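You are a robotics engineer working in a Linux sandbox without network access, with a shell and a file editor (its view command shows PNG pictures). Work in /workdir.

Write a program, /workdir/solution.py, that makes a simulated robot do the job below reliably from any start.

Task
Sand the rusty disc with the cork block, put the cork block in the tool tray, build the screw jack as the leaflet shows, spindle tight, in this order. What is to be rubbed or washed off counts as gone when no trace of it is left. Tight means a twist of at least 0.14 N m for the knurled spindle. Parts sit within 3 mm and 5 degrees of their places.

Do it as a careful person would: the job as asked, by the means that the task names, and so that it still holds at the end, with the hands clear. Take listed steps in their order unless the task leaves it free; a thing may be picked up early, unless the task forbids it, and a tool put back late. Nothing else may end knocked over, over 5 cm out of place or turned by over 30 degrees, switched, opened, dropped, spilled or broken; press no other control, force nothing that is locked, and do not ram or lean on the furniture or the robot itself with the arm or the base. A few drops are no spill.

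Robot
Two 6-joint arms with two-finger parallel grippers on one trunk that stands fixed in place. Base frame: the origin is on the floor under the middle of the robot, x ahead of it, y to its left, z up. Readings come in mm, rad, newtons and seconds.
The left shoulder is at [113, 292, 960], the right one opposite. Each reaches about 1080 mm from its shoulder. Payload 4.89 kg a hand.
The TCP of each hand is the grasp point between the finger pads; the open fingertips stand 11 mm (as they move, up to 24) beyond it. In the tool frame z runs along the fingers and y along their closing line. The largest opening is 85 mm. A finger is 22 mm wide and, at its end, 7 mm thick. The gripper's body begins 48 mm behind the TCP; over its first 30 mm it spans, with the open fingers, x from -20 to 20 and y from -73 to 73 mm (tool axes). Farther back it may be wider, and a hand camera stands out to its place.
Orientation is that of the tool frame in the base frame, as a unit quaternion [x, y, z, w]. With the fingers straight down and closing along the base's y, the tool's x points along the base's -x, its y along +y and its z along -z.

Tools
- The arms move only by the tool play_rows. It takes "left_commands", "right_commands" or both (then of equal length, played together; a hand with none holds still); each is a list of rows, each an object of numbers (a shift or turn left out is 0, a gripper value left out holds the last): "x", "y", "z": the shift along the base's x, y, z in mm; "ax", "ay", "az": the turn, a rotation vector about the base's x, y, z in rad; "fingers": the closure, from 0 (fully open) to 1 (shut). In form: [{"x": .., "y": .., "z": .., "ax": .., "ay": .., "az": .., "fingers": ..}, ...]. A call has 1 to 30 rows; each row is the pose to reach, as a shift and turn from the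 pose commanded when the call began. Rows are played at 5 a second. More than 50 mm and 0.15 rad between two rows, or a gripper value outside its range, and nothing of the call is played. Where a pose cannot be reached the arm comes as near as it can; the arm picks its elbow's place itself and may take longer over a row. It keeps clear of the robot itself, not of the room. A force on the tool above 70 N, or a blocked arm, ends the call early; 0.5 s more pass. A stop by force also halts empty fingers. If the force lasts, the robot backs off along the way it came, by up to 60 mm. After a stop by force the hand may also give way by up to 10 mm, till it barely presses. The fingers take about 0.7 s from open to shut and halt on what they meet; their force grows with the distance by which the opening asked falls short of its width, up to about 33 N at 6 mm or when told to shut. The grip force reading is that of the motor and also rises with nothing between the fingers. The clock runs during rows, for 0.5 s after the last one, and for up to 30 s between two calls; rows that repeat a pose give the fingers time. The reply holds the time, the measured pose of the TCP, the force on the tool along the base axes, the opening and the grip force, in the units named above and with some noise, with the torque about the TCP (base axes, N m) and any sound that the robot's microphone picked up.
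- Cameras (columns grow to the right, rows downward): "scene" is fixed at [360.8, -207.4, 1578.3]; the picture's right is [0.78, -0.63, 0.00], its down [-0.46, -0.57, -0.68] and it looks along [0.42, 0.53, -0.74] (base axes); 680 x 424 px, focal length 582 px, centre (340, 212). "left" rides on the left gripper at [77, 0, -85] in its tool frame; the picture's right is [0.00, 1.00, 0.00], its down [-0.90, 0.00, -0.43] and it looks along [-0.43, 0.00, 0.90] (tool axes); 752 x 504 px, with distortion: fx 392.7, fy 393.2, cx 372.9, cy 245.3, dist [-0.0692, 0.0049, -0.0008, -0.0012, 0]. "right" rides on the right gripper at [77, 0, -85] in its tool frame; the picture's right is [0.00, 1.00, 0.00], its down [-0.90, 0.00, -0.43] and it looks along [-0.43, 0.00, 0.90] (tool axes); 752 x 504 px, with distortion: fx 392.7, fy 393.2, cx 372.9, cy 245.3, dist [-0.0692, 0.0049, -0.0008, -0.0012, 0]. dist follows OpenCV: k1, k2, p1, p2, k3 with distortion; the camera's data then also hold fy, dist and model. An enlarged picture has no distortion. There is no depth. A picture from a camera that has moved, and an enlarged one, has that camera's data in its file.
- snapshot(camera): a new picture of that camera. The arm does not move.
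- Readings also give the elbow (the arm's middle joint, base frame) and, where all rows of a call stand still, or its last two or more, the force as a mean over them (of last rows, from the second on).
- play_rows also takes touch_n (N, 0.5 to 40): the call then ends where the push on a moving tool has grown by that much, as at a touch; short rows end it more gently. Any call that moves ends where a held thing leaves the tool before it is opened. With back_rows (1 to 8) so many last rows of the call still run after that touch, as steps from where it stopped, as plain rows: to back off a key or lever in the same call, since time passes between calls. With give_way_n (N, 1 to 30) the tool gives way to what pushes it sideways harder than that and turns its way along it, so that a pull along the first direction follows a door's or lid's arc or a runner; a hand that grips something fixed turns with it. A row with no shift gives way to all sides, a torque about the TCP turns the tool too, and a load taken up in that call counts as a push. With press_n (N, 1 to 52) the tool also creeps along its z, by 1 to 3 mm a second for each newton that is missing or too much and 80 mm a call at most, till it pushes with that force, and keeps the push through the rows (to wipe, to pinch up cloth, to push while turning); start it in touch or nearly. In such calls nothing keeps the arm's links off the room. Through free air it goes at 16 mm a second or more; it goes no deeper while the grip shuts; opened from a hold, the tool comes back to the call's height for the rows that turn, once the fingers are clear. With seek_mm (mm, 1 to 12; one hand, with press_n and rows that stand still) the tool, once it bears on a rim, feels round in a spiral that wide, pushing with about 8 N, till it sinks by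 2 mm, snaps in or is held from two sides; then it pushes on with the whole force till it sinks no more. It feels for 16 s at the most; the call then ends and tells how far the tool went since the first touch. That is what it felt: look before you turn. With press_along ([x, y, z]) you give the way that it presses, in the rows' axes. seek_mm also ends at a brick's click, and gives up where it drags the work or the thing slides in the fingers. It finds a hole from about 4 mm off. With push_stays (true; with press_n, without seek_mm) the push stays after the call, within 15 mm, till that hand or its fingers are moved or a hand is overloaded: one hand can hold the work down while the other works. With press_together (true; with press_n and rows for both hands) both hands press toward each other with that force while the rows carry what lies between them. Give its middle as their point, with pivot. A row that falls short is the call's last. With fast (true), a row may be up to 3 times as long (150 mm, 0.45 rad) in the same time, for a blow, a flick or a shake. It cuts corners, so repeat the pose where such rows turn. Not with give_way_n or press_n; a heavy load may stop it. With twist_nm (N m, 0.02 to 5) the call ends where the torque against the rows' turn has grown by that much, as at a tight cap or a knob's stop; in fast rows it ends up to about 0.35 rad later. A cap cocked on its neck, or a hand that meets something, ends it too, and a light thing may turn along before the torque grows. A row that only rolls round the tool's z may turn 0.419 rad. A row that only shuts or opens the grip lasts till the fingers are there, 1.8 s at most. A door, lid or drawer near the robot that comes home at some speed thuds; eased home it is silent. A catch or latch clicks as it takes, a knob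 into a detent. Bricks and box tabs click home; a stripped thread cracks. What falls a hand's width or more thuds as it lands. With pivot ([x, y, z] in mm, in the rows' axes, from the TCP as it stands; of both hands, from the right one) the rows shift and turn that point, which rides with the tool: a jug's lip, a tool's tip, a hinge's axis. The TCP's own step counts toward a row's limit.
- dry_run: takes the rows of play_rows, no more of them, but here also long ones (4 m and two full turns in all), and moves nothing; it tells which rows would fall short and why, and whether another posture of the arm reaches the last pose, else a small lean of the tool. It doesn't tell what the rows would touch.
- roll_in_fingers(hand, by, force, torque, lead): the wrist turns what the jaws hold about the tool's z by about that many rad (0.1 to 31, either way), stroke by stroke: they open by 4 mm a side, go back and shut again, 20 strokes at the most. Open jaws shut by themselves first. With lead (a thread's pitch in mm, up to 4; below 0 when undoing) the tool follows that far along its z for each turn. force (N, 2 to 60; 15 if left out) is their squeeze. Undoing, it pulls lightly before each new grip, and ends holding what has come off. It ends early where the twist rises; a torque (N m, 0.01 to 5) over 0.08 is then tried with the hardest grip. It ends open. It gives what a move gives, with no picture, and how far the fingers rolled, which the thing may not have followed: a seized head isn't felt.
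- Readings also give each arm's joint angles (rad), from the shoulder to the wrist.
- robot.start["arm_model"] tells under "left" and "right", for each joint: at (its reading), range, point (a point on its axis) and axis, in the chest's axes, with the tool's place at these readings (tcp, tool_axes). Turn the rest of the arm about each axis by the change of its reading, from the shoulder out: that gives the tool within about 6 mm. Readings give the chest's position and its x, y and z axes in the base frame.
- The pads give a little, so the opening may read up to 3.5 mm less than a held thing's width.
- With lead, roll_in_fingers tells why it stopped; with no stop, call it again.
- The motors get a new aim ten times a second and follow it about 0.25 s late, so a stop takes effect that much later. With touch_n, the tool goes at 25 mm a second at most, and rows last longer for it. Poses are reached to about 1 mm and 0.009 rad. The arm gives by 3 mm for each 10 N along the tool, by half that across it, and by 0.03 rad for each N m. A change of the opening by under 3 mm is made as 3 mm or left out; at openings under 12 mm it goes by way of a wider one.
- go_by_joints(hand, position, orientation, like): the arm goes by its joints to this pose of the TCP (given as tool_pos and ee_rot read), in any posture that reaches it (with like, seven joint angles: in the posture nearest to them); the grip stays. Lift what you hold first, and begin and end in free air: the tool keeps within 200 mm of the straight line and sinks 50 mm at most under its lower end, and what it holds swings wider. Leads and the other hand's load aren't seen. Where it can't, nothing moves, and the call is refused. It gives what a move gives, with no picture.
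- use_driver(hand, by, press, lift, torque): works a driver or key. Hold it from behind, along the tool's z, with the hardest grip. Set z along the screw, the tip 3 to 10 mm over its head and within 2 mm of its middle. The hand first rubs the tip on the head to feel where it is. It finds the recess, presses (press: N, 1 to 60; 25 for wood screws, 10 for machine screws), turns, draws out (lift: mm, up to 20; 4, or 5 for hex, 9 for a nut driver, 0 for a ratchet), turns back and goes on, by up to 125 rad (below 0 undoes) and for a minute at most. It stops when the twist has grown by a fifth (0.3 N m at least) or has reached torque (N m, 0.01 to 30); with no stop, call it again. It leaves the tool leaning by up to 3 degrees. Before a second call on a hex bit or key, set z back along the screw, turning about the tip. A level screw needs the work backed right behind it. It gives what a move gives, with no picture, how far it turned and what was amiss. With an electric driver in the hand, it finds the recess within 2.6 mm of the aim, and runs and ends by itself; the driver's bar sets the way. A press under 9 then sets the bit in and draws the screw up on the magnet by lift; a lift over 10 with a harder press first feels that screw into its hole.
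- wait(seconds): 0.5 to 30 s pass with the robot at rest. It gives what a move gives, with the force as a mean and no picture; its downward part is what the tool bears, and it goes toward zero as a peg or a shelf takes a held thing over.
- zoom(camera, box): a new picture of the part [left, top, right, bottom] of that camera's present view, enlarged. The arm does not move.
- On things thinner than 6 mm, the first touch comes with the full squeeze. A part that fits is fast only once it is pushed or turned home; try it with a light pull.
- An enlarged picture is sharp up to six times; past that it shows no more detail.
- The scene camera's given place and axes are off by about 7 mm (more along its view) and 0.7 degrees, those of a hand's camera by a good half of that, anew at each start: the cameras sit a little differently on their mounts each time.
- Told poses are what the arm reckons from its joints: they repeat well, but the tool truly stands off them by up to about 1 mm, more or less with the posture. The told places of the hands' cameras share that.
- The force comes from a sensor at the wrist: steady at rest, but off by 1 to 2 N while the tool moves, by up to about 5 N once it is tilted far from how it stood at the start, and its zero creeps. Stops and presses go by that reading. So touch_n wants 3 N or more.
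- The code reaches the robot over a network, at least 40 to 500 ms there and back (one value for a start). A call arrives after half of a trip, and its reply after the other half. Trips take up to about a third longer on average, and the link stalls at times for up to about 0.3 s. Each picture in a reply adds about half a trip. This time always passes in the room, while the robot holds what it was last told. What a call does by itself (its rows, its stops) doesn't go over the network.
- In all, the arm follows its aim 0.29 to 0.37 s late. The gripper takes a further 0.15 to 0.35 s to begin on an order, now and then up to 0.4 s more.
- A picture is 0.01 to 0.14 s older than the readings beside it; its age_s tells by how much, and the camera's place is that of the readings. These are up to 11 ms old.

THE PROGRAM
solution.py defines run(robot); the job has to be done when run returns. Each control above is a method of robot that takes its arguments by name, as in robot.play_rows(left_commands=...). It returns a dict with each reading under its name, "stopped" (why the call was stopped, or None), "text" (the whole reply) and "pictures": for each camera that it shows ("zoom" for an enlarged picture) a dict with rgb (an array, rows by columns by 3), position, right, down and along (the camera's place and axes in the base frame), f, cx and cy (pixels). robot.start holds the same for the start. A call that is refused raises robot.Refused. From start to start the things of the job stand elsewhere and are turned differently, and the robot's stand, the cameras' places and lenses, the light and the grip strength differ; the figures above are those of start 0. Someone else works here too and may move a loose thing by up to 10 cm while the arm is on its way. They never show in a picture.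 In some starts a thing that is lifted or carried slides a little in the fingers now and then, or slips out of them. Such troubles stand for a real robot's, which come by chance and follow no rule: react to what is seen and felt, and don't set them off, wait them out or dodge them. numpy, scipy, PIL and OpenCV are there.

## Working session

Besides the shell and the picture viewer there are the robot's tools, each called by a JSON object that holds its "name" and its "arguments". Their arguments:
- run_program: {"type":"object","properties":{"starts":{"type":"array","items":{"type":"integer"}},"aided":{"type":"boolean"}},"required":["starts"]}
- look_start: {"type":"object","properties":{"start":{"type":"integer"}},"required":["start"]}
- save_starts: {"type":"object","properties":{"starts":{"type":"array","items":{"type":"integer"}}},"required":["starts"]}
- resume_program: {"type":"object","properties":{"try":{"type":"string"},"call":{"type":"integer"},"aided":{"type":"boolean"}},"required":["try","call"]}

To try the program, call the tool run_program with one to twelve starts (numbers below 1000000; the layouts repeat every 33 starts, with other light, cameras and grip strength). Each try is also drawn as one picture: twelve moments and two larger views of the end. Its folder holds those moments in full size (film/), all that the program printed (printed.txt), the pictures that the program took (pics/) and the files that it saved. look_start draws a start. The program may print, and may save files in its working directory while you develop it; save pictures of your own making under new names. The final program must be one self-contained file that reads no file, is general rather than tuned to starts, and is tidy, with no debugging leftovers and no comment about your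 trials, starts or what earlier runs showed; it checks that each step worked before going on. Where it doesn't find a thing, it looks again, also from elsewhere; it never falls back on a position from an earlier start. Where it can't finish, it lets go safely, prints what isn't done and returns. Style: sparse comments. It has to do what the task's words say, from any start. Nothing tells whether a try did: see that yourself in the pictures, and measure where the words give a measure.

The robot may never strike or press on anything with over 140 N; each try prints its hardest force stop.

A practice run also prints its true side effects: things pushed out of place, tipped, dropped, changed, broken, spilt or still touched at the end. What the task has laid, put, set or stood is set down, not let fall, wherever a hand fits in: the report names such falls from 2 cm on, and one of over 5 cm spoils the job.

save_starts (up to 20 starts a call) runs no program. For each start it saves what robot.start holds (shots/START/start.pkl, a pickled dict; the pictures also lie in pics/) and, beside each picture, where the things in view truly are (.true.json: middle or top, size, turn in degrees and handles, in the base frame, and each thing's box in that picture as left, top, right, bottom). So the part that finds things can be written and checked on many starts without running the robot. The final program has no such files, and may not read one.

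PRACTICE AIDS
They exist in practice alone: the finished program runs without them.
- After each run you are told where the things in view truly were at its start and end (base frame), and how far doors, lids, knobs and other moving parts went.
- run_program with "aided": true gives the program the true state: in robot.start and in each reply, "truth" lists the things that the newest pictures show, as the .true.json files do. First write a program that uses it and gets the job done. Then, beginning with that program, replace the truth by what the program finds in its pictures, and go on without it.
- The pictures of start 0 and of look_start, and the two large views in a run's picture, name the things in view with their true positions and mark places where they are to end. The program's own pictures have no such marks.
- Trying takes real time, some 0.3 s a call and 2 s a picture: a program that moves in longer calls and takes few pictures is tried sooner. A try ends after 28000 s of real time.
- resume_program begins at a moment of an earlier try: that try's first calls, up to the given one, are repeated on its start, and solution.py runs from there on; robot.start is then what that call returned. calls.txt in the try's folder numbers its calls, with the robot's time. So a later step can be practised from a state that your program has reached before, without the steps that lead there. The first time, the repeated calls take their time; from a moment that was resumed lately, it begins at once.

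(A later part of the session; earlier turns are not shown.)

View /workdir/runs/002_start1/pics/000_scene.png

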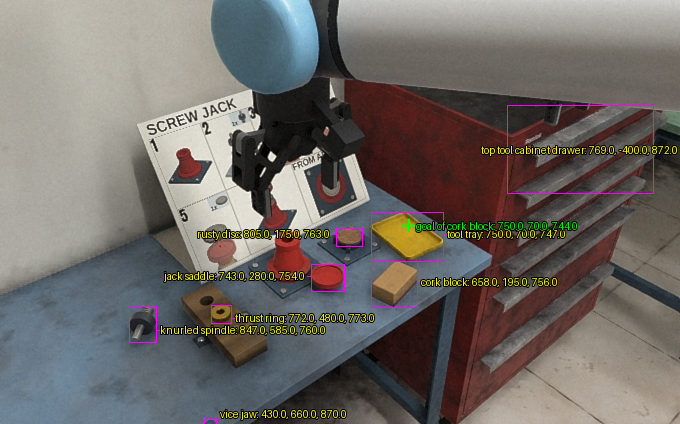

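```bash
cd /workdir; mkdir -p dev; cat > dev/tab.py <<'E'
import json,pickle,numpy as np
for s in range(36):
    T={}
    for c in ['scene','left','right']:
        for t in json.load(open(f'shots/{s}/pics/000_{c}.true.json'))['things']:
            if 'centre' in t: T[t['name']]=t
    st=pickle.load(open(f'shots/{s}/start.pkl','rb'))
    print(s,'cam',st['pictures']['scene']['position'],st['pictures']['scene']['f'],'L',st['left_tool_pos'],'R',st['right_tool_pos'], st['chest position'])
    for n,t in sorted(T.items()):
        if 'drawer' in n or 'bar' in n: continue
        print('    ',n,t['centre'],t.get('size'),t.get('yaw'),t.get('tilt'),t.get('foot_top_z'))
E
python3 dev/tab.py
```

```text
0 cam [ 360.8 -207.4 1578.3] 582.5 L [574.3, 487.9, 1114.8] R [645.7, -135.7, 1036.7] [-0.1, -0.1, 960.0]
     cork block [764.0, 193.0, 756.0] [80.0, 48.0, 32.0] -81.0 0 [740.0, 772.0]
     jack saddle [744.0, 324.0, 754.0] [58.0, 58.0, 28.0] -24.0 0 [740.0, 767.0]
     knurled spindle [847.0, 185.0, 760.0] [40.0, 40.0, 68.0] -154.0 90 [738.0, 782.0]
     rusty disc [855.0, 125.0, 763.0] [50.0, 50.0, 7.0] 0.0 0 [760.0, 767.0]
     thrust ring [866.0, 426.0, 773.0] [32.0, 32.0, 11.0] -113.0 0 [768.0, 779.0]
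     tool tray [859.0, 23.0, 747.0] [95.0, 125.0, 14.0] -93.0 0 [740.0, 754.0]
     vice jaw [480.0, 610.0, 870.0] None None None None
1 cam [ 125.2  782.1 1445.4] 582.5 L [579.1, 454.9, 1095.1] R [555.4, -75.9, 1047.2] [-0.0, 0.1, 960.2]
     cork block [658.0, 195.0, 756.0] [80.0, 48.0, 32.0] -76.0 0 [740.0, 772.0]
     jack saddle [743.0, 280.0, 754.0] [58.0, 58.0, 28.0] 108.0 0 [740.0, 767.0]
     knurled spindle [847.0, 585.0, 760.0] [40.0, 40.0, 68.0] -43.0 90 [740.0, 780.0]
     rusty disc [805.0, 175.0, 763.0] [50.0, 50.0, 7.0] 0.0 0 [760.0, 767.0]
     thrust ring [772.0, 480.0, 773.0] [32.0, 32.0, 11.0] -99.0 0 [768.0, 779.0]
     tool tray [750.0, 70.0, 747.0] [95.0, 125.0, 14.0] -96.0 0 [740.0, 754.0]
     vice jaw [430.0, 660.0, 870.0] None None None None
2 cam [ 377.2  375.  1690.6] 582.5 L [564.1, 508.5, 1092.8] R [559.2, -35.5, 1045.4] [-0.1, 0.1, 960.1]
     cork block [720.0, 290.0, 756.0] [80.0, 48.0, 32.0] -175.0 0 [740.0, 772.0]
     jack saddle [800.0, 393.0, 754.0] [58.0, 58.0, 28.0] -83.0 0 [740.0, 767.0]
     knurled spindle [672.0, 375.0, 760.0] [40.0, 40.0, 68.0] 35.0 90 [740.0, 780.0]
     rusty disc [805.0, 175.0, 763.0] [50.0, 50.0, 7.0] 0.0 0 [760.0, 767.0]
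     thrust ring [754.0, 485.0, 773.0] [32.0, 32.0, 11.0] -97.0 0 [768.0, 779.0]
     tool tray [687.0, 154.0, 747.0] [95.0, 125.0, 14.0] 4.0 0 [740.0, 754.0]
     vice jaw [430.0, 660.0, 870.0] None None None None
3 cam [  56.5  985.9 1601. ] 582.5 L [494.6, 380.9, 1112.6] R [553.3, -89.1, 1079.6] [0.1, 0.1, 960.1]
     cork block [685.0, 198.0, 756.0] [80.0, 48.0, 32.0] -133.0 0 [740.0, 772.0]
     jack saddle [715.0, 360.0, 754.0] [58.0, 58.0, 28.0] -25.0 0 [740.0, 767.0]
     knurled spindle [685.0, 540.0, 760.0] [40.0, 40.0, 68.0] -24.0 90 [740.0, 780.0]
     rusty disc [805.0, 175.0, 763.0] [50.0, 50.0, 7.0] 0.0 0 [760.0, 767.0]
     thrust ring [746.0, 469.0, 773.0] [32.0, 32.0, 11.0] -93.0 0 [768.0, 779.0]
     tool tray [763.0, 75.0, 747.0] [95.0, 125.0, 14.0] -93.0 0 [740.0, 754.0]
     vice jaw [430.0, 660.0, 870.0] None None None None
4 cam [ 548.9  790.  1480.3] 582.5 L [637.5, 443.9, 1099.1] R [560.2, -21.7, 1089.6] [0.0, 0.2, 960.1]
     cork block [766.0, 352.0, 756.0] [80.0, 48.0, 32.0] 109.0 0 [740.0, 772.0]
     jack saddle [806.0, 168.0, 754.0] [58.0, 58.0, 28.0] -17.0 0 [740.0, 767.0]
     knurled spindle [955.0, 431.0, 762.0] [40.0, 40.0, 68.0] -168.0 65 [723.0, 802.0]
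     rusty disc [905.0, 175.0, 763.0] [50.0, 50.0, 7.0] 0.0 0 [760.0, 767.0]
     thrust ring [825.0, 480.0, 773.0] [32.0, 32.0, 11.0] -90.0 0 [768.0, 779.0]
     tool tray [794.0, 59.0, 747.0] [95.0, 125.0, 14.0] -88.0 0 [740.0, 754.0]
     vice jaw [530.0, 660.0, 870.0] None None None None
5 cam [ 207.6  775.8 1396.2] 580.8 L [467.2, 438.0, 1106.1] R [560.3, 18.7, 1033.8] [-0.0, 0.1, 960.0]
     cork block [783.0, 377.0, 756.0] [80.0, 48.0, 32.0] -81.0 0 [740.0, 772.0]
     jack saddle [761.0, 485.0, 754.0] [58.0, 58.0, 28.0] 99.0 0 [740.0, 767.0]
     knurled spindle [668.0, 517.0, 760.0] [40.0, 40.0, 68.0] 153.0 90 [740.0, 780.0]
     rusty disc [855.0, 275.0, 763.0] [50.0, 50.0, 7.0] 0.0 0 [760.0, 767.0]
     thrust ring [870.0, 576.0, 773.0] [32.0, 32.0, 11.0] -95.0 0 [768.0, 779.0]
     tool tray [794.0, 167.0, 747.0] [95.0, 125.0, 14.0] -84.0 0 [740.0, 754.0]
     vice jaw [480.0, 760.0, 870.0] None None None None
6 cam [ 417.8   66.1 1739.5] 582.5 L [625.9, 496.5, 1029.8] R [553.5, -86.7, 1029.4] [0.0, 0.0, 960.1]
     cork block [658.0, 353.0, 756.0] [80.0, 48.0, 32.0] -78.0 0 [740.0, 772.0]
     jack saddle [748.0, 372.0, 754.0] [58.0, 58.0, 28.0] -59.0 0 [740.0, 767.0]
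     knurled spindle [785.0, 551.0, 760.0] [40.0, 40.0, 68.0] 57.0 90 [740.0, 780.0]
     rusty disc [805.0, 175.0, 763.0] [50.0, 50.0, 7.0] 0.0 0 [760.0, 767.0]
     thrust ring [725.0, 480.0, 773.0] [32.0, 32.0, 11.0] -90.0 0 [768.0, 779.0]
     tool tray [750.0, 57.0, 747.0] [95.0, 125.0, 14.0] -102.0 0 [740.0, 754.0]
     vice jaw [430.0, 660.0, 870.0] None None None None
7 cam [ 554.4  854.9 1466.1] 582.5 L [481.6, 430.7, 1017.7] R [474.8, -6.1, 1107.2] [-0.0, 0.1, 959.9]
     cork block [689.0, 248.0, 756.0] [80.0, 48.0, 32.0] -54.0 0 [740.0, 772.0]
     jack saddle [685.0, 389.0, 754.0] [58.0, 58.0, 28.0] -16.0 0 [740.0, 767.0]
     knurled spindle [788.0, 417.0, 760.0] [40.0, 40.0, 68.0] 4.0 90 [740.0, 780.0]
     rusty disc [805.0, 175.0, 763.0] [50.0, 50.0, 7.0] 0.0 0 [760.0, 767.0]
     thrust ring [750.0, 491.0, 773.0] [32.0, 32.0, 11.0] -95.0 0 [768.0, 779.0]
     tool tray [703.0, 107.0, 747.0] [95.0, 125.0, 14.0] -177.0 0 [740.0, 754.0]
     vice jaw [430.0, 660.0, 870.0] None None None None
8 cam [ 920.2  422.1 1486.7] 520.0 L [557.0, 64.4, 1081.0] R [581.9, -474.6, 1040.3] [0.1, 0.1, 960.1]
     cork block [729.0, -242.0, 756.0] [80.0, 48.0, 32.0] -171.0 0 [740.0, 772.0]
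     jack saddle [992.0, -39.0, 754.0] [58.0, 58.0, 28.0] -62.0 0 [740.0, 767.0]
     knurled spindle [957.0, -213.0, 760.0] [40.0, 40.0, 68.0] 113.0 90 [740.0, 780.0]
     rusty disc [764.0, -374.0, 763.0] [50.0, 50.0, 7.0] -45.0 0 [760.0, 767.0]
     thrust ring [923.0, -102.0, 773.0] [32.0, 32.0, 11.0] -135.0 0 [768.0, 779.0]
     tool tray [612.0, -367.0, 747.0] [95.0, 125.0, 14.0] -129.0 0 [740.0, 754.0]
     vice jaw [841.0, 233.0, 870.0] None None None None
9 cam [  61.4 1260.1 2050.7] 582.5 L [520.8, 504.0, 1045.3] R [560.7, 8.1, 1014.0] [0.1, -0.0, 960.0]
     cork block [715.0, 296.0, 756.0] [80.0, 48.0, 32.0] -75.0 0 [740.0, 772.0]
     jack saddle [867.0, 575.0, 754.0] [58.0, 58.0, 28.0] -107.0 0 [740.0, 767.0]
     knurled spindle [749.0, 397.0, 760.0] [40.0, 40.0, 68.0] 134.0 90 [740.0, 780.0]
     rusty disc [855.0, 175.0, 763.0] [50.0, 50.0, 7.0] 0.0 0 [760.0, 767.0]
     thrust ring [775.0, 480.0, 773.0] [32.0, 32.0, 11.0] -90.0 0 [768.0, 779.0]
     tool tray [738.0, 151.0, 747.0] [95.0, 125.0, 14.0] -89.0 0 [740.0, 754.0]
     vice jaw [480.0, 660.0, 870.0] None None None None
10 cam [ 292.3  905.3 1831.6] 582.5 L [528.6, 455.0, 1094.0] R [558.9, -40.8, 1055.4] [0.1, -0.1, 960.1]
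     cork block [741.0, 183.0, 756.0] [80.0, 48.0, 32.0] -91.0 0 [740.0, 772.0]
     jack saddle [798.0, 378.0, 754.0] [58.0, 58.0, 28.0] 155.0 0 [740.0, 767.0]
     knurled spindle [855.0, 538.0, 760.0] [40.0, 40.0, 68.0] -153.0 90 [740.0, 780.0]
     rusty disc [855.0, 175.0, 763.0] [50.0, 50.0, 7.0] 0.0 0 [760.0, 767.0]
     thrust ring [775.0, 480.0, 773.0] [32.0, 32.0, 11.0] -90.0 0 [768.0, 779.0]
     tool tray [822.0, 59.0, 747.0] [95.0, 125.0, 14.0] -99.0 0 [740.0, 754.0]
     vice jaw [480.0, 660.0, 870.0] None None None None
11 cam [ 361.   243.4 1735.9] 582.5 L [514.1, 475.2, 1099.8] R [545.2, -129.8, 1106.2] [0.1, -0.1, 960.0]
     cork block [713.0, 188.0, 756.0] [80.0, 48.0, 32.0] -74.0 0 [740.0, 772.0]
     jack saddle [792.0, 315.0, 754.0] [58.0, 58.0, 28.0] -74.0 0 [740.0, 767.0]
     knurled spindle [792.0, 550.0, 760.0] [40.0, 40.0, 68.0] -116.0 90 [740.0, 780.0]
     rusty disc [855.0, 125.0, 763.0] [50.0, 50.0, 7.0] 0.0 0 [760.0, 767.0]
     thrust ring [798.0, 436.0, 773.0] [32.0, 32.0, 11.0] -90.0 0 [768.0, 779.0]
     vice jaw [480.0, 610.0, 870.0] None None None None
12 cam [ 248.7 -132.9 1562.4] 582.5 L [536.2, 473.9, 1010.0] R [556.5, -67.7, 1072.8] [-0.2, -0.0, 960.0]
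     cork block [666.0, 400.0, 756.0] [80.0, 48.0, 32.0] -2.0 0 [740.0, 772.0]
     jack saddle [624.0, 514.0, 754.0] [58.0, 58.0, 28.0] 53.0 0 [740.0, 767.0]
     knurled spindle [739.0, 541.0, 760.0] [40.0, 40.0, 68.0] 138.0 90 [740.0, 780.0]
     rusty disc [805.0, 175.0, 763.0] [50.0, 50.0, 7.0] 0.0 0 [760.0, 767.0]
     thrust ring [725.0, 480.0, 773.0] [32.0, 32.0, 11.0] -90.0 0 [768.0, 779.0]
     tool tray [746.0, 80.0, 747.0] [95.0, 125.0, 14.0] -90.0 0 [740.0, 754.0]
     vice jaw [430.0, 660.0, 870.0] None None None None
13 cam [ 422.3 -103.7 1639.2] 582.5 L [496.6, 431.0, 1113.7] R [553.8, -87.8, 1014.5] [0.1, 0.0, 960.0]
     cork block [754.0, 228.0, 756.0] [80.0, 48.0, 32.0] 104.0 0 [740.0, 772.0]
     jack saddle [866.0, 594.0, 754.0] [58.0, 58.0, 28.0] 6.0 0 [740.0, 767.0]
     knurled spindle [726.0, 340.0, 760.0] [40.0, 40.0, 68.0] -42.0 90 [740.0, 780.0]
     rusty disc [854.0, 124.0, 764.0] [50.0, 50.0, 7.0] 0.0 0 [760.0, 767.0]
     thrust ring [794.0, 421.0, 773.0] [32.0, 32.0, 11.0] -95.0 0 [768.0, 779.0]
     vice jaw [480.0, 610.0, 870.0] None None None None
14 cam [ 391.6  793.8 1496.9] 582.5 L [502.0, 373.4, 1095.0] R [543.0, -139.8, 1101.1] [-0.1, 0.2, 960.1]
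     cork block [716.0, 229.0, 756.0] [80.0, 48.0, 32.0] -150.0 0 [740.0, 772.0]
     jack saddle [684.0, 126.0, 754.0] [58.0, 58.0, 28.0] -92.0 0 [740.0, 767.0]
     knurled spindle [832.0, 503.0, 762.0] [40.0, 40.0, 68.0] 172.0 65 [728.0, 797.0]
     rusty disc [805.0, 125.0, 763.0] [50.0, 50.0, 7.0] 0.0 0 [760.0, 767.0]
     thrust ring [725.0, 430.0, 773.0] [32.0, 32.0, 11.0] -90.0 0 [768.0, 779.0]
     tool tray [760.0, 13.0, 747.0] [95.0, 125.0, 14.0] -74.0 0 [740.0, 754.0]
     vice jaw [430.0, 610.0, 870.0] None None None None
15 cam [ 509.1  915.3 1422.8] 566.7 L [553.8, 567.8, 1054.8] R [560.0, 20.0, 1049.4] [0.1, -0.2, 960.1]
     cork block [738.0, 270.0, 756.0] [80.0, 48.0, 32.0] -68.0 0 [740.0, 772.0]
     jack saddle [700.0, 488.0, 754.0] [58.0, 58.0, 28.0] -110.0 0 [740.0, 767.0]
     knurled spindle [740.0, 335.0, 762.0] [40.0, 40.0, 68.0] 90.0 66 [727.0, 797.0]
     rusty disc [855.0, 275.0, 763.0] [50.0, 50.0, 7.0] 0.0 0 [760.0, 767.0]
     thrust ring [813.0, 586.0, 773.0] [32.0, 32.0, 11.0] -92.0 0 [768.0, 779.0]
     tool tray [825.0, 148.0, 747.0] [95.0, 125.0, 14.0] -93.0 0 [740.0, 754.0]
     vice jaw [480.0, 760.0, 870.0] None None None None
16 cam [ 256.3 1051.8 1584.1] 582.5 L [466.5, 462.4, 1049.3] R [552.2, -96.2, 1046.3] [0.1, 0.1, 959.9]
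     cork block [681.0, 217.0, 756.0] [80.0, 48.0, 32.0] -16.0 0 [740.0, 772.0]
     jack saddle [694.0, 339.0, 754.0] [58.0, 58.0, 28.0] -92.0 0 [740.0, 767.0]
     knurled spindle [643.0, 473.0, 760.0] [40.0, 40.0, 68.0] 41.0 90 [740.0, 780.0]
     rusty disc [805.0, 175.0, 763.0] [50.0, 50.0, 7.0] 0.0 0 [760.0, 767.0]
     thrust ring [747.0, 479.0, 773.0] [32.0, 32.0, 11.0] -90.0 0 [768.0, 779.0]
     tool tray [677.0, 95.0, 747.0] [95.0, 125.0, 14.0] 179.0 0 [740.0, 754.0]
     vice jaw [430.0, 660.0, 870.0] None None None None
17 cam [ 757.   166.  1626.5] 582.5 L [467.1, -81.8, 1059.4] R [426.9, -533.5, 1009.3] [-0.1, -0.0, 960.0]
     cork block [649.0, -368.0, 756.0] [80.0, 48.0, 32.0] 46.0 0 [740.0, 772.0]
     jack saddle [744.0, -388.0, 754.0] [58.0, 58.0, 28.0] -83.0 0 [740.0, 767.0]
     knurled spindle [943.0, -225.0, 760.0] [40.0, 40.0, 68.0] 89.0 90 [740.0, 780.0]
     rusty disc [658.0, -551.0, 763.0] [50.0, 50.0, 7.0] -45.0 0 [760.0, 767.0]
     thrust ring [841.0, -296.0, 773.0] [32.0, 32.0, 11.0] -148.0 0 [768.0, 779.0]
     tool tray [538.0, -535.0, 747.0] [95.0, 125.0, 14.0] -44.0 0 [740.0, 754.0]
     vice jaw [735.0, 57.0, 870.0] None None None None
18 cam [ 424.7  826.7 1321.6] 582.5 L [550.8, 351.7, 1010.2] R [605.3, -125.8, 1063.7] [0.1, 0.0, 959.9]
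     cork block [725.0, 188.0, 756.0] [80.0, 48.0, 32.0] 82.0 0 [740.0, 772.0]
     jack saddle [662.0, 338.0, 754.0] [58.0, 58.0, 28.0] 131.0 0 [740.0, 767.0]
     knurled spindle [627.0, 180.0, 760.0] [40.0, 40.0, 68.0] 166.0 90 [740.0, 780.0]
     rusty disc [805.0, 125.0, 763.0] [50.0, 50.0, 7.0] 0.0 0 [760.0, 767.0]
     thrust ring [766.0, 421.0, 773.0] [32.0, 32.0, 11.0] -96.0 0 [768.0, 779.0]
     tool tray [699.0, 45.0, 747.0] [95.0, 125.0, 14.0] -87.0 0 [740.0, 754.0]
     vice jaw [430.0, 610.0, 870.0] None None None None
19 cam [ 475.1  363.9 1707.5] 582.5 L [592.9, 535.7, 1077.2] R [560.6, -2.3, 1064.4] [0.1, -0.1, 960.0]
     cork block [773.0, 282.0, 756.0] [80.0, 48.0, 32.0] 94.0 0 [740.0, 772.0]
     jack saddle [793.0, 374.0, 754.0] [58.0, 58.0, 28.0] -92.0 0 [740.0, 767.0]
     knurled spindle [775.0, 586.0, 760.0] [40.0, 40.0, 68.0] -169.0 90 [740.0, 780.0]
     rusty disc [855.0, 225.0, 763.0] [50.0, 50.0, 7.0] 0.0 0 [760.0, 767.0]
     thrust ring [775.0, 530.0, 773.0] [32.0, 32.0, 11.0] -90.0 0 [768.0, 779.0]
     tool tray [763.0, 105.0, 747.0] [95.0, 125.0, 14.0] -98.0 0 [740.0, 754.0]
     vice jaw [480.0, 710.0, 870.0] None None None None
20 cam [ 618.   748.7 1623.8] 582.5 L [544.0, 433.3, 1085.0] R [560.6, 2.7, 1038.2] [0.1, 0.0, 960.0]
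     cork block [779.0, 256.0, 756.0] [80.0, 48.0, 32.0] -170.0 0 [740.0, 772.0]
     jack saddle [722.0, 360.0, 754.0] [58.0, 58.0, 28.0] -8.0 0 [740.0, 767.0]
     knurled spindle [930.0, 478.0, 762.0] [40.0, 40.0, 68.0] 171.0 66 [727.0, 797.0]
     rusty disc [905.0, 225.0, 763.0] [50.0, 50.0, 7.0] 0.0 0 [760.0, 767.0]
     thrust ring [872.0, 523.0, 773.0] [32.0, 32.0, 11.0] -77.0 0 [768.0, 779.0]
     tool tray [852.0, 113.0, 747.0] [95.0, 125.0, 14.0] -85.0 0 [740.0, 754.0]
     vice jaw [530.0, 710.0, 870.0] None None None None
21 cam [ 127.3 -760.1 2043.4] 582.5 L [613.2, 495.9, 1038.4] R [471.9, -49.8, 1102.8] [-0.1, -0.1, 960.1]
     cork block [768.0, 143.0, 756.0] [80.0, 48.0, 32.0] 64.0 0 [740.0, 772.0]
     jack saddle [752.0, 318.0, 754.0] [58.0, 58.0, 28.0] -36.0 0 [740.0, 767.0]
     knurled spindle [814.0, 514.0, 760.0] [40.0, 40.0, 68.0] -10.0 90 [740.0, 780.0]
     rusty disc [855.0, 125.0, 763.0] [50.0, 50.0, 7.0] 0.0 0 [760.0, 767.0]
     thrust ring [825.0, 417.0, 773.0] [32.0, 32.0, 11.0] -88.0 0 [768.0, 779.0]
     vice jaw [480.0, 610.0, 870.0] None None None None
22 cam [ 433.  1065.  1341.5] 513.7 L [461.8, 520.2, 1113.0] R [471.6, 50.1, 1010.3] [-0.0, -0.1, 959.9]
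     cork block [679.0, 273.0, 756.0] [80.0, 48.0, 32.0] 33.0 0 [740.0, 772.0]
     jack saddle [665.0, 653.0, 754.0] [58.0, 58.0, 28.0] -30.0 0 [740.0, 767.0]
     knurled spindle [666.0, 415.0, 760.0] [40.0, 40.0, 68.0] -128.0 90 [740.0, 780.0]
     rusty disc [805.0, 275.0, 763.0] [50.0, 50.0, 7.0] 0.0 0 [760.0, 767.0]
     thrust ring [754.0, 587.0, 773.0] [32.0, 32.0, 11.0] -75.0 0 [768.0, 779.0]
     tool tray [703.0, 152.0, 747.0] [95.0, 125.0, 14.0] -82.0 0 [740.0, 754.0]
     vice jaw [430.0, 760.0, 870.0] None None None None
23 cam [ 431.9  980.7 1369.5] 511.4 L [416.4, 455.0, 1035.7] R [559.3, -36.7, 1050.8] [-0.1, 0.2, 960.0]
     cork block [683.0, 287.0, 756.0] [80.0, 48.0, 32.0] -101.0 0 [740.0, 772.0]
     jack saddle [682.0, 607.0, 754.0] [58.0, 58.0, 28.0] 42.0 0 [740.0, 767.0]
     knurled spindle [749.0, 374.0, 762.0] [40.0, 40.0, 68.0] -150.0 65 [726.0, 799.0]
     rusty disc [805.0, 225.0, 763.0] [50.0, 50.0, 7.0] 0.0 0 [760.0, 767.0]
     thrust ring [752.0, 530.0, 773.0] [32.0, 32.0, 11.0] -76.0 0 [768.0, 779.0]
     tool tray [743.0, 118.0, 747.0] [95.0, 125.0, 14.0] -107.0 0 [740.0, 754.0]
     vice jaw [430.0, 710.0, 870.0] None None None None
24 cam [ 507.2  774.1 1538.5] 534.9 L [515.6, 385.0, 1039.5] R [547.4, -120.8, 1091.1] [0.2, 0.1, 960.0]
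     cork block [761.0, 130.0, 756.0] [80.0, 48.0, 32.0] -46.0 0 [740.0, 772.0]
     jack saddle [779.0, 304.0, 754.0] [58.0, 58.0, 28.0] 35.0 0 [740.0, 767.0]
     knurled spindle [791.0, 513.0, 760.0] [40.0, 40.0, 68.0] 144.0 90 [740.0, 780.0]
     rusty disc [855.0, 125.0, 763.0] [50.0, 50.0, 7.0] 0.0 0 [760.0, 767.0]
     thrust ring [807.0, 428.0, 773.0] [32.0, 32.0, 11.0] -111.0 0 [768.0, 779.0]
     vice jaw [480.0, 610.0, 870.0] None None None None
25 cam [ 474.6  813.3 1459. ] 582.5 L [584.0, 483.5, 1046.4] R [552.9, -89.2, 1078.4] [0.2, -0.1, 960.0]
     cork block [756.0, 173.0, 756.0] [80.0, 48.0, 32.0] 137.0 0 [740.0, 772.0]
     jack saddle [750.0, 313.0, 754.0] [58.0, 58.0, 28.0] -23.0 0 [740.0, 767.0]
     knurled spindle [807.0, 500.0, 760.0] [40.0, 40.0, 68.0] -130.0 90 [740.0, 780.0]
     rusty disc [855.0, 125.0, 763.0] [50.0, 50.0, 7.0] 0.0 0 [760.0, 767.0]
     thrust ring [775.0, 430.0, 773.0] [32.0, 32.0, 11.0] -90.0 0 [768.0, 779.0]
     tool tray [783.0, 9.0, 747.0] [95.0, 125.0, 14.0] -103.0 0 [740.0, 754.0]
     vice jaw [480.0, 610.0, 870.0] None None None None
26 cam [ 280.9 -164.9 1545.5] 582.5 L [625.5, 418.3, 1076.0] R [550.6, -104.7, 1055.3] [0.0, -0.0, 960.0]
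     cork block [683.0, 236.0, 756.0] [80.0, 48.0, 32.0] 95.0 0 [740.0, 772.0]
     jack saddle [698.0, 339.0, 754.0] [58.0, 58.0, 28.0] -4.0 0 [740.0, 767.0]
     knurled spindle [734.0, 494.0, 760.0] [40.0, 40.0, 68.0] 39.0 90 [735.0, 785.0]
     rusty disc [805.0, 125.0, 763.0] [50.0, 50.0, 7.0] 0.0 0 [760.0, 767.0]
     thrust ring [751.0, 428.0, 773.0] [32.0, 32.0, 11.0] -87.0 0 [768.0, 779.0]
     tool tray [727.0, 24.0, 747.0] [95.0, 125.0, 14.0] -99.0 0 [740.0, 754.0]
     vice jaw [430.0, 610.0, 870.0] None None None None
27 cam [ 250.6  837.5 1409. ] 538.0 L [465.1, 395.9, 1056.9] R [560.7, -5.9, 1063.7] [-0.0, -0.1, 959.9]
     cork block [704.0, 282.0, 756.0] [80.0, 48.0, 32.0] 129.0 0 [740.0, 772.0]
     jack saddle [695.0, 608.0, 754.0] [58.0, 58.0, 28.0] 77.0 0 [740.0, 767.0]
     knurled spindle [633.0, 454.0, 760.0] [40.0, 40.0, 68.0] -60.0 90 [740.0, 780.0]
     rusty disc [805.0, 225.0, 763.0] [50.0, 50.0, 7.0] 0.0 0 [760.0, 767.0]
     thrust ring [750.0, 536.0, 773.0] [32.0, 32.0, 11.0] -82.0 0 [768.0, 779.0]
     tool tray [713.0, 115.0, 747.0] [95.0, 125.0, 14.0] -99.0 0 [740.0, 754.0]
     vice jaw [430.0, 710.0, 870.0] None None None None
28 cam [ 493.8  856.8 1529.1] 474.7 L [563.1, 447.7, 1094.0] R [560.9, -2.3, 1036.9] [-0.0, -0.1, 960.0]
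     cork block [684.0, 178.0, 756.0] [80.0, 48.0, 32.0] -174.0 0 [740.0, 772.0]
     jack saddle [715.0, 604.0, 754.0] [58.0, 58.0, 28.0] 67.0 0 [740.0, 767.0]
     knurled spindle [697.0, 350.0, 760.0] [40.0, 40.0, 68.0] -96.0 90 [740.0, 780.0]
     rusty disc [805.0, 175.0, 763.0] [50.0, 50.0, 7.0] 0.0 0 [760.0, 767.0]
     thrust ring [769.0, 478.0, 773.0] [32.0, 32.0, 11.0] -95.0 0 [768.0, 779.0]
     tool tray [760.0, 54.0, 747.0] [95.0, 125.0, 14.0] -86.0 0 [740.0, 754.0]
     vice jaw [430.0, 660.0, 870.0] None None None None
29 cam [ 242.1 1084.5 1544.1] 582.5 L [452.3, 456.7, 1053.7] R [559.7, -19.9, 1084.4] [-0.0, 0.2, 960.1]
     cork block [668.0, 393.0, 756.0] [80.0, 48.0, 32.0] 170.0 0 [740.0, 772.0]
     jack saddle [751.0, 277.0, 754.0] [58.0, 58.0, 28.0] 68.0 0 [740.0, 767.0]
     knurled spindle [673.0, 173.0, 760.0] [40.0, 40.0, 68.0] -117.0 90 [740.0, 780.0]
     rusty disc [805.0, 175.0, 763.0] [50.0, 50.0, 7.0] 0.0 0 [760.0, 767.0]
     thrust ring [751.0, 472.0, 773.0] [32.0, 32.0, 11.0] -103.0 0 [768.0, 779.0]
     tool tray [790.0, 72.0, 747.0] [95.0, 125.0, 14.0] -83.0 0 [740.0, 754.0]
     vice jaw [430.0, 660.0, 870.0] None None None None
30 cam [  20.1 1264.  1996.8] 582.5 L [531.1, 411.0, 1084.8] R [558.7, -45.1, 1021.7] [0.1, -0.1, 960.0]
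     cork block [736.0, 303.0, 756.0] [80.0, 48.0, 32.0] -97.0 0 [740.0, 772.0]
     jack saddle [656.0, 297.0, 754.0] [58.0, 58.0, 28.0] -83.0 0 [740.0, 767.0]
     knurled spindle [745.0, 570.0, 760.0] [40.0, 40.0, 68.0] 49.0 90 [740.0, 780.0]
     rusty disc [805.0, 175.0, 763.0] [50.0, 50.0, 7.0] 0.0 0 [760.0, 767.0]
     thrust ring [753.0, 467.0, 773.0] [32.0, 32.0, 11.0] -91.0 0 [768.0, 779.0]
     tool tray [807.0, 80.0, 747.0] [95.0, 125.0, 14.0] -93.0 0 [740.0, 754.0]
     vice jaw [430.0, 660.0, 870.0] None None None None
31 cam [ 544.5  925.9 1365.5] 582.5 L [461.5, 441.3, 1111.2] R [556.2, -72.8, 1019.0] [0.2, 0.1, 960.1]
     cork block [688.0, 237.0, 756.0] [80.0, 48.0, 32.0] 59.0 0 [740.0, 772.0]
     jack saddle [834.0, 412.0, 754.0] [58.0, 58.0, 28.0] -42.0 0 [740.0, 767.0]
     knurled spindle [764.0, 240.0, 762.0] [40.0, 40.0, 68.0] -121.0 66 [723.0, 801.0]
     rusty disc [805.0, 175.0, 763.0] [50.0, 50.0, 7.0] 0.0 0 [760.0, 767.0]
     thrust ring [752.0, 485.0, 773.0] [32.0, 32.0, 11.0] -103.0 0 [768.0, 779.0]
     tool tray [779.0, 76.0, 747.0] [95.0, 125.0, 14.0] -101.0 0 [740.0, 754.0]
     vice jaw [430.0, 660.0, 870.0] None None None None
32 cam [ 501.8  791.  1412.7] 582.5 L [606.4, 405.8, 1116.8] R [552.5, -93.2, 1083.7] [0.1, 0.1, 960.0]
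     cork block [729.0, 164.0, 756.0] [80.0, 48.0, 32.0] -90.0 0 [740.0, 772.0]
     jack saddle [724.0, 311.0, 754.0] [58.0, 58.0, 28.0] 81.0 0 [740.0, 767.0]
     knurled spindle [884.0, 331.0, 760.0] [40.0, 40.0, 68.0] 85.0 94 [738.0, 783.0]
     rusty disc [855.0, 125.0, 763.0] [50.0, 50.0, 7.0] 0.0 0 [760.0, 767.0]
     thrust ring [805.0, 420.0, 773.0] [32.0, 32.0, 11.0] -84.0 0 [768.0, 779.0]
     vice jaw [480.0, 610.0, 870.0] None None None None
33 cam [ 517.1  228.7 1739.6] 582.5 L [604.1, 413.9, 1028.8] R [539.4, -152.2, 1111.5] [-0.1, 0.0, 960.0]
     cork block [764.0, 193.0, 756.0] [80.0, 48.0, 32.0] -81.0 0 [740.0, 772.0]
     jack saddle [744.0, 324.0, 754.0] [58.0, 58.0, 28.0] -24.0 0 [740.0, 767.0]
     knurled spindle [847.0, 185.0, 760.0] [40.0, 40.0, 68.0] -154.0 90 [738.0, 782.0]
     rusty disc [855.0, 125.0, 763.0] [50.0, 50.0, 7.0] 0.0 0 [760.0, 767.0]
     thrust ring [866.0, 426.0, 773.0] [32.0, 32.0, 11.0] -113.0 0 [768.0, 779.0]
     vice jaw [480.0, 610.0, 870.0] None None None None
34 cam [ 438.3  960.  1462.8] 582.5 L [471.3, 475.7, 1099.7] R [552.2, -96.8, 1067.7] [0.1, 0.1, 960.3]
     cork block [658.0, 195.0, 756.0] [80.0, 48.0, 32.0] -76.0 0 [740.0, 772.0]
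     jack saddle [743.0, 280.0, 754.0] [58.0, 58.0, 28.0] 108.0 0 [740.0, 767.0]
     knurled spindle [847.0, 585.0, 760.0] [40.0, 40.0, 68.0] -43.0 90 [740.0, 780.0]
     rusty disc [805.0, 175.0, 763.0] [50.0, 50.0, 7.0] 0.0 0 [760.0, 767.0]
     thrust ring [772.0, 480.0, 773.0] [32.0, 32.0, 11.0] -99.0 0 [768.0, 779.0]
     tool tray [750.0, 70.0, 747.0] [95.0, 125.0, 14.0] -96.0 0 [740.0, 754.0]
     vice jaw [430.0, 660.0, 870.0] None None None None
35 cam [ 354.9  852.9 1375.6] 582.5 L [501.7, 490.0, 1080.5] R [601.3, -65.9, 1010.7] [-0.0, -0.0, 959.8]
     cork block [720.0, 290.0, 756.0] [80.0, 48.0, 32.0] -175.0 0 [740.0, 772.0]
     jack saddle [800.0, 393.0, 754.0] [58.0, 58.0, 28.0] -83.0 0 [740.0, 767.0]
     knurled spindle [672.0, 375.0, 760.0] [40.0, 40.0, 68.0] 35.0 90 [740.0, 780.0]
     rusty disc [805.0, 175.0, 763.0] [50.0, 50.0, 7.0] 0.0 0 [760.0, 767.0]
     thrust ring [754.0, 485.0, 773.0] [32.0, 32.0, 11.0] -97.0 0 [768.0, 779.0]
     tool tray [687.0, 154.0, 747.0] [95.0, 125.0, 14.0] 4.0 0 [740.0, 754.0]
     vice jaw [430.0, 660.0, 870.0] None None None None
```

```bash
cd /workdir; cat > dev/sheet.py <<'E'
import pickle,numpy as np,cv2
for k in range(3):
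    ims=[]
    for s in range(k*12,k*12+12):
        st=pickle.load(open(f'shots/{s}/start.pkl','rb'))
        im=st['pictures']['scene']['rgb'][:,:,::-1].copy()
        cv2.putText(im,str(s),(10,30),0,1,(0,255,0),2)
        ims.append(im)
    rows=[np.hstack(ims[i*3:i*3+3]) for i in range(4)]
    cv2.imwrite(f'dev/sheet{k}.png',np.vstack(rows))
E
python3 dev/sheet.py
```

```text
(no output)
```

View /workdir/dev/sheet0.png

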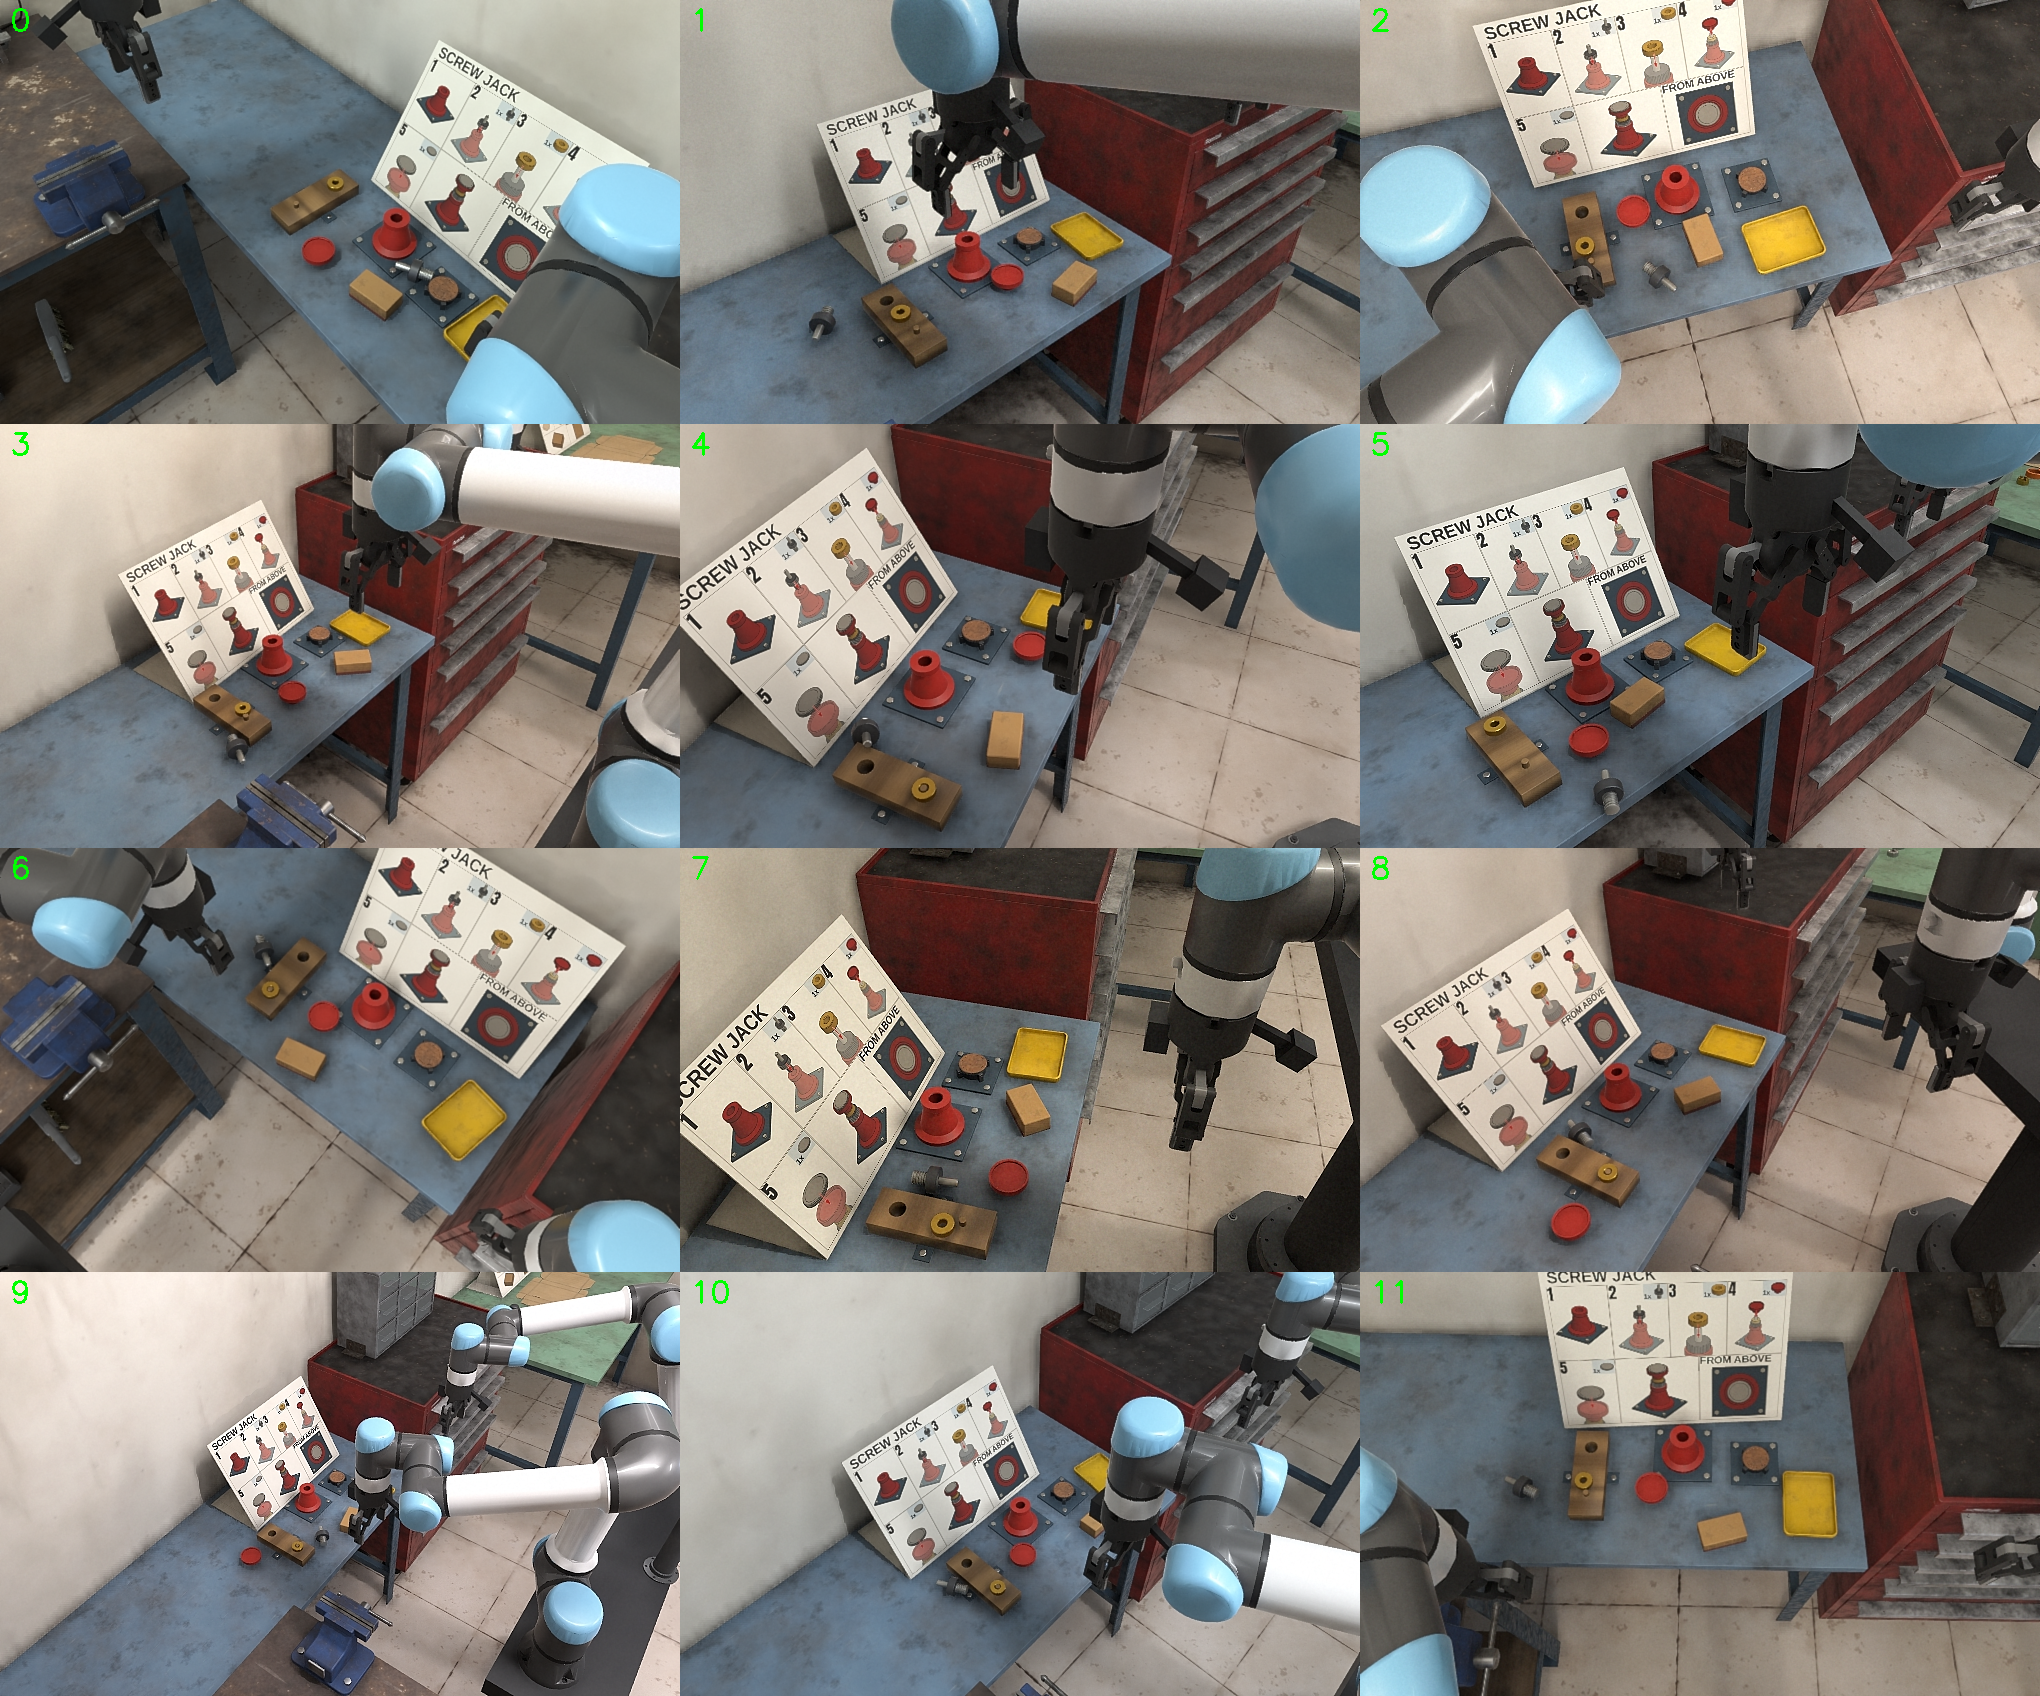

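```bash
cd /workdir; cat > dev/lib0.py <<'E'
import numpy as np, cv2, pickle
from scipy.spatial.transform import Rotation as Rot
DOWN=Rot.from_quat([0,1,0,0])
def Rz(a): return Rot.from_rotvec([0,0,np.radians(a)])
def Ry(a): return Rot.from_rotvec([0,np.radians(a),0])
def Rx(a): return Rot.from_rotvec([np.radians(a),0,0])
class Arm:
    def __init__(s,robot,hand):
        s.r=robot; s.h=hand; s.last=robot.start
        s.p=np.array(robot.start[hand+'_tool_pos'],float); s.R=Rot.from_quat(robot.start[hand+'_ee_rot'])
    def meas(s): return np.array(s.last[s.h+'_tool_pos'],float), Rot.from_quat(s.last[s.h+'_ee_rot'])
    def rows(s,rows,**k):
        s.last=s.r.play_rows(**{s.h+'_commands':rows},**k); return s.last
    def go(s,p=None,R=None,step=45,astep=0.14,fingers=None,hold=0,**k):
        p=s.p if p is None else np.array(p,float); R=s.R if R is None else R
        d=p-s.p; rv=(R*s.R.inv()).as_rotvec()
        n=max(1,int(np.ceil(max(np.linalg.norm(d)/step,np.linalg.norm(rv)/astep))))
        assert n+hold<=30,n
        rows=[]
        for i in list(range(1,n+1))+[n]*hold:
            t=i/n; row=dict(zip(['x','y','z','ax','ay','az'],map(float,[*(d*t),*(rv*t)])))
            if fingers is not None: row['fingers']=fingers
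            rows.append(row)
        o=s.rows(rows,**k); s.p=p; s.R=R
        if o['stopped']:
            s.p,s.R=s.meas(); print('STOPPED',o['stopped'])
        return o
E
cat dev/lib0.py > solution.py; cat >> solution.py <<'E'
def run(robot):
    L=Arm(robot,'left')
    print([m for m in dir(robot) if not m.startswith('_')])
    o=robot.zoom(camera='scene',box=[100,0,410,200]); print(o['text'],o.keys(),{k:v for k,v in o['pictures']['zoom'].items() if k!='rgb'}, o['pictures']['zoom']['rgb'].shape)
    o=L.go([700,330,1000],DOWN); print(o['text'],o['pictures'].keys())
    print(robot.start['truth'])
    o=robot.snapshot(camera='left'); print(o['text'])
    o=L.go([740,330,930],Ry(-30)*DOWN); print(o['text'])
    o=robot.snapshot(camera='left')
    o=L.go([640,375,830],Ry(-10)*DOWN); print(o['text'])
    o=robot.snapshot(camera='left')
    o=L.go([730,380,850],Ry(-10)*DOWN)
    o=robot.snapshot(camera='left')
    o=L.go([740,480,850],Ry(0)*DOWN)
    o=robot.snapshot(camera='left')
    o=L.go([740,400,900],Ry(0)*DOWN)
    o=L.go([760,175,860],Ry(0)*DOWN)
    o=robot.snapshot(camera='left')
    o=L.go([790,175,810],Ry(0)*DOWN)
    o=robot.snapshot(camera='left')
    o=L.go([790,175,900],Ry(0)*DOWN)
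    o=L.go([780,315,870],Ry(0)*DOWN)
    o=robot.snapshot(camera='left')
E
```

```text
(no output)
```

{"name": "run_program", "arguments": {"starts": [2], "aided": true}}

```text
start 2: the program ran to its end; ended at 17 s after 19 calls; force stops 0; side effects: none; picture: runs/004_start2/film.png
truly, at the start (base frame, mm): cork block middle [720.0, 290.0, 756.0], turned -175.0 degrees; rusty disc middle [805.0, 175.0, 763.0], turned 0.0 degrees; tool tray top [687.0, 154.0, 744.0], turned 4.0 degrees; thrust ring middle [754.0, 485.0, 773.0], turned -97.0 degrees; jack saddle middle [800.0, 393.0, 754.0], turned -83.0 degrees; knurled spindle middle [672.0, 375.0, 760.0], turned 35.0 degrees; vice screw bar middle [430.0, 585.0, 846.0], turned to 0.0 degrees (shut 0.0, open 200.0); vice jaw middle [430.0, 660.0, 870.0], slid to 0.0 (shut 0.0, open 80.0); tool tray middle [687.0, 154.0, 747.0], turned 4.0 degrees
truly, at the end (base frame, mm): cork block middle [720.0, 290.0, 756.0], turned -175.0 degrees; rusty disc middle [805.0, 175.0, 763.0], turned 0.0 degrees; tool tray top [687.0, 154.0, 744.0], turned 4.0 degrees; thrust ring middle [754.0, 485.0, 773.0], turned -97.0 degrees; jack saddle middle [800.0, 393.0, 754.0], turned -83.0 degrees; knurled spindle middle [672.0, 375.0, 760.0], turned 35.0 degrees; jack leaflet middle [999.0, 348.0, 873.0], turned -90.0 degrees; tool tray middle [687.0, 154.0, 747.0], turned 4.0 degrees; vice screw bar middle [430.0, 585.0, 846.0], turned to 0.0 degrees (shut 0.0, open 200.0)
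truly, parts that move: vice screw bar turns from 0 (shut) to 200 (open) degrees: 0 at the start, 0 to 0 on the way, 0 at the end; vice jaw slides from 0 (shut) to 80 (open) mm: 0 at the start, 0 to 0 on the way, 0 at the end
], 'size': [89.0, 119.0], 'yaw': 4.0}, {'name': 'thrust ring', 'centre': [754.0, 485.0, 773.0], 'size': [32.0, 32.0, 11.0], 'yaw': -97.0, 'tilt': 0, 'foot_top_z': [768.0, 779.0]}, {'name': 'jack saddle', 'centre': [800.0, 393.0, 754.0], 'size': [58.0, 58.0, 28.0], 'yaw': -83.0, 'tilt': 0, 'foot_top_z': [740.0, 767.0]}, {'name': 'knurled spindle', 'centre': [672.0, 375.0, 760.0], 'size': [40.0, 40.0, 68.0], 'yaw': 35.0, 'tilt': 90, 'foot_top_z': [740.0, 780.0]}, {'name': 'vice screw bar', 'centre': [430.0, 585.0, 846.0], 'handles': [[430.0, 583.0, 846.0]], 'moves': 'turns', 'axis': [0.0, 1.0, 0.0], 'pivot': [430.0, 601.0, 846.0], 'now': 0.0, 'shut_open': [0.0, 200.0]}, {'name': 'vice jaw', 'centre': [430.0, 660.0, 870.0], 'moves': 'slides', 'axis': [0.0, -1.0, 0.0], 'now': 0.0, 'shut_open': [0.0, 80.0]}, {'name': 'tool tray', 'centre': [687.0, 154.0, 747.0], 'size': [95.0, 125.0, 14.0], 'yaw': 4.0, 'tilt': 0, 'foot_top_z': [740.0, 754.0]}]
taken
t: 4.0
left_tool_pos: [739.8, 330.1, 930.2]
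left_ee_rot: [0.0, 0.966, 0.0, 0.26]
left_contact_force: [-0.2, -0.6, -0.2]
left_ft_torque: [0.05, -0.02, 0.06]
left_finger_gap: 85.1
left_grip_force: 0.0
left_joint angles: [-0.079, 0.41, 0.0, 1.887, 2.822, 1.531, -0.068]
left_elbow: [230.1, 426.0, 1350.0]
right_tool_pos: [559.1, -35.4, 1045.4]
right_ee_rot: [0.0, 1.0, 0.001, 0.0]
right_contact_force: [-0.2, -0.4, 0.1]
right_ft_torque: [0.06, -0.04, 0.02]
right_finger_gap: 85.1
right_grip_force: 0.1
right_joint angles: [0.442, 0.312, 0.0, 1.456, 1.77, 1.571, 0.442]
right_elbow: [175.0, -358.1, 1364.0]
left joints allow a turn about the tool's z of: [2.967, -3.142]
chest position: [-0.1, 0.1, 960.1]
chest axes: [[1.0, 0.0, 0.0], [0.0, 1.0, 0.0], [0.0, 0.0, 1.0]]
t: 5.8
left_tool_pos: [639.8, 374.8, 829.9]
left_ee_rot: [0.001, 0.996, 0.001, 0.09]
left_contact_force: [0.1, -0.1, 0.1]
left_ft_torque: [0.03, 0.03, 0.02]
left_finger_gap: 85.1
left_grip_force: 0.1
left_joint angles: [-0.168, 0.412, 0.0, 2.028, 2.616, 1.543, -0.166]
left_elbow: [229.1, 440.9, 1350.2]
right_tool_pos: [559.1, -35.4, 1045.5]
right_ee_rot: [0.0, 1.0, 0.001, 0.0]
right_contact_force: [-0.3, -0.3, 0.2]
right_ft_torque: [0.04, -0.04, 0.02]
right_finger_gap: 85.1
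right_grip_force: 0.0
right_joint angles: [0.442, 0.312, 0.0, 1.456, 1.77, 1.571, 0.442]
right_elbow: [175.0, -358.1, 1364.0]
left joints allow a turn about the tool's z of: [2.793, -3.142]
chest position: [-0.1, 0.1, 960.1]
chest axes: [[1.0, 0.0001, 0.0], [-0.0001, 1.0, 0.0], [0.0, 0.0, 1.0]]
```

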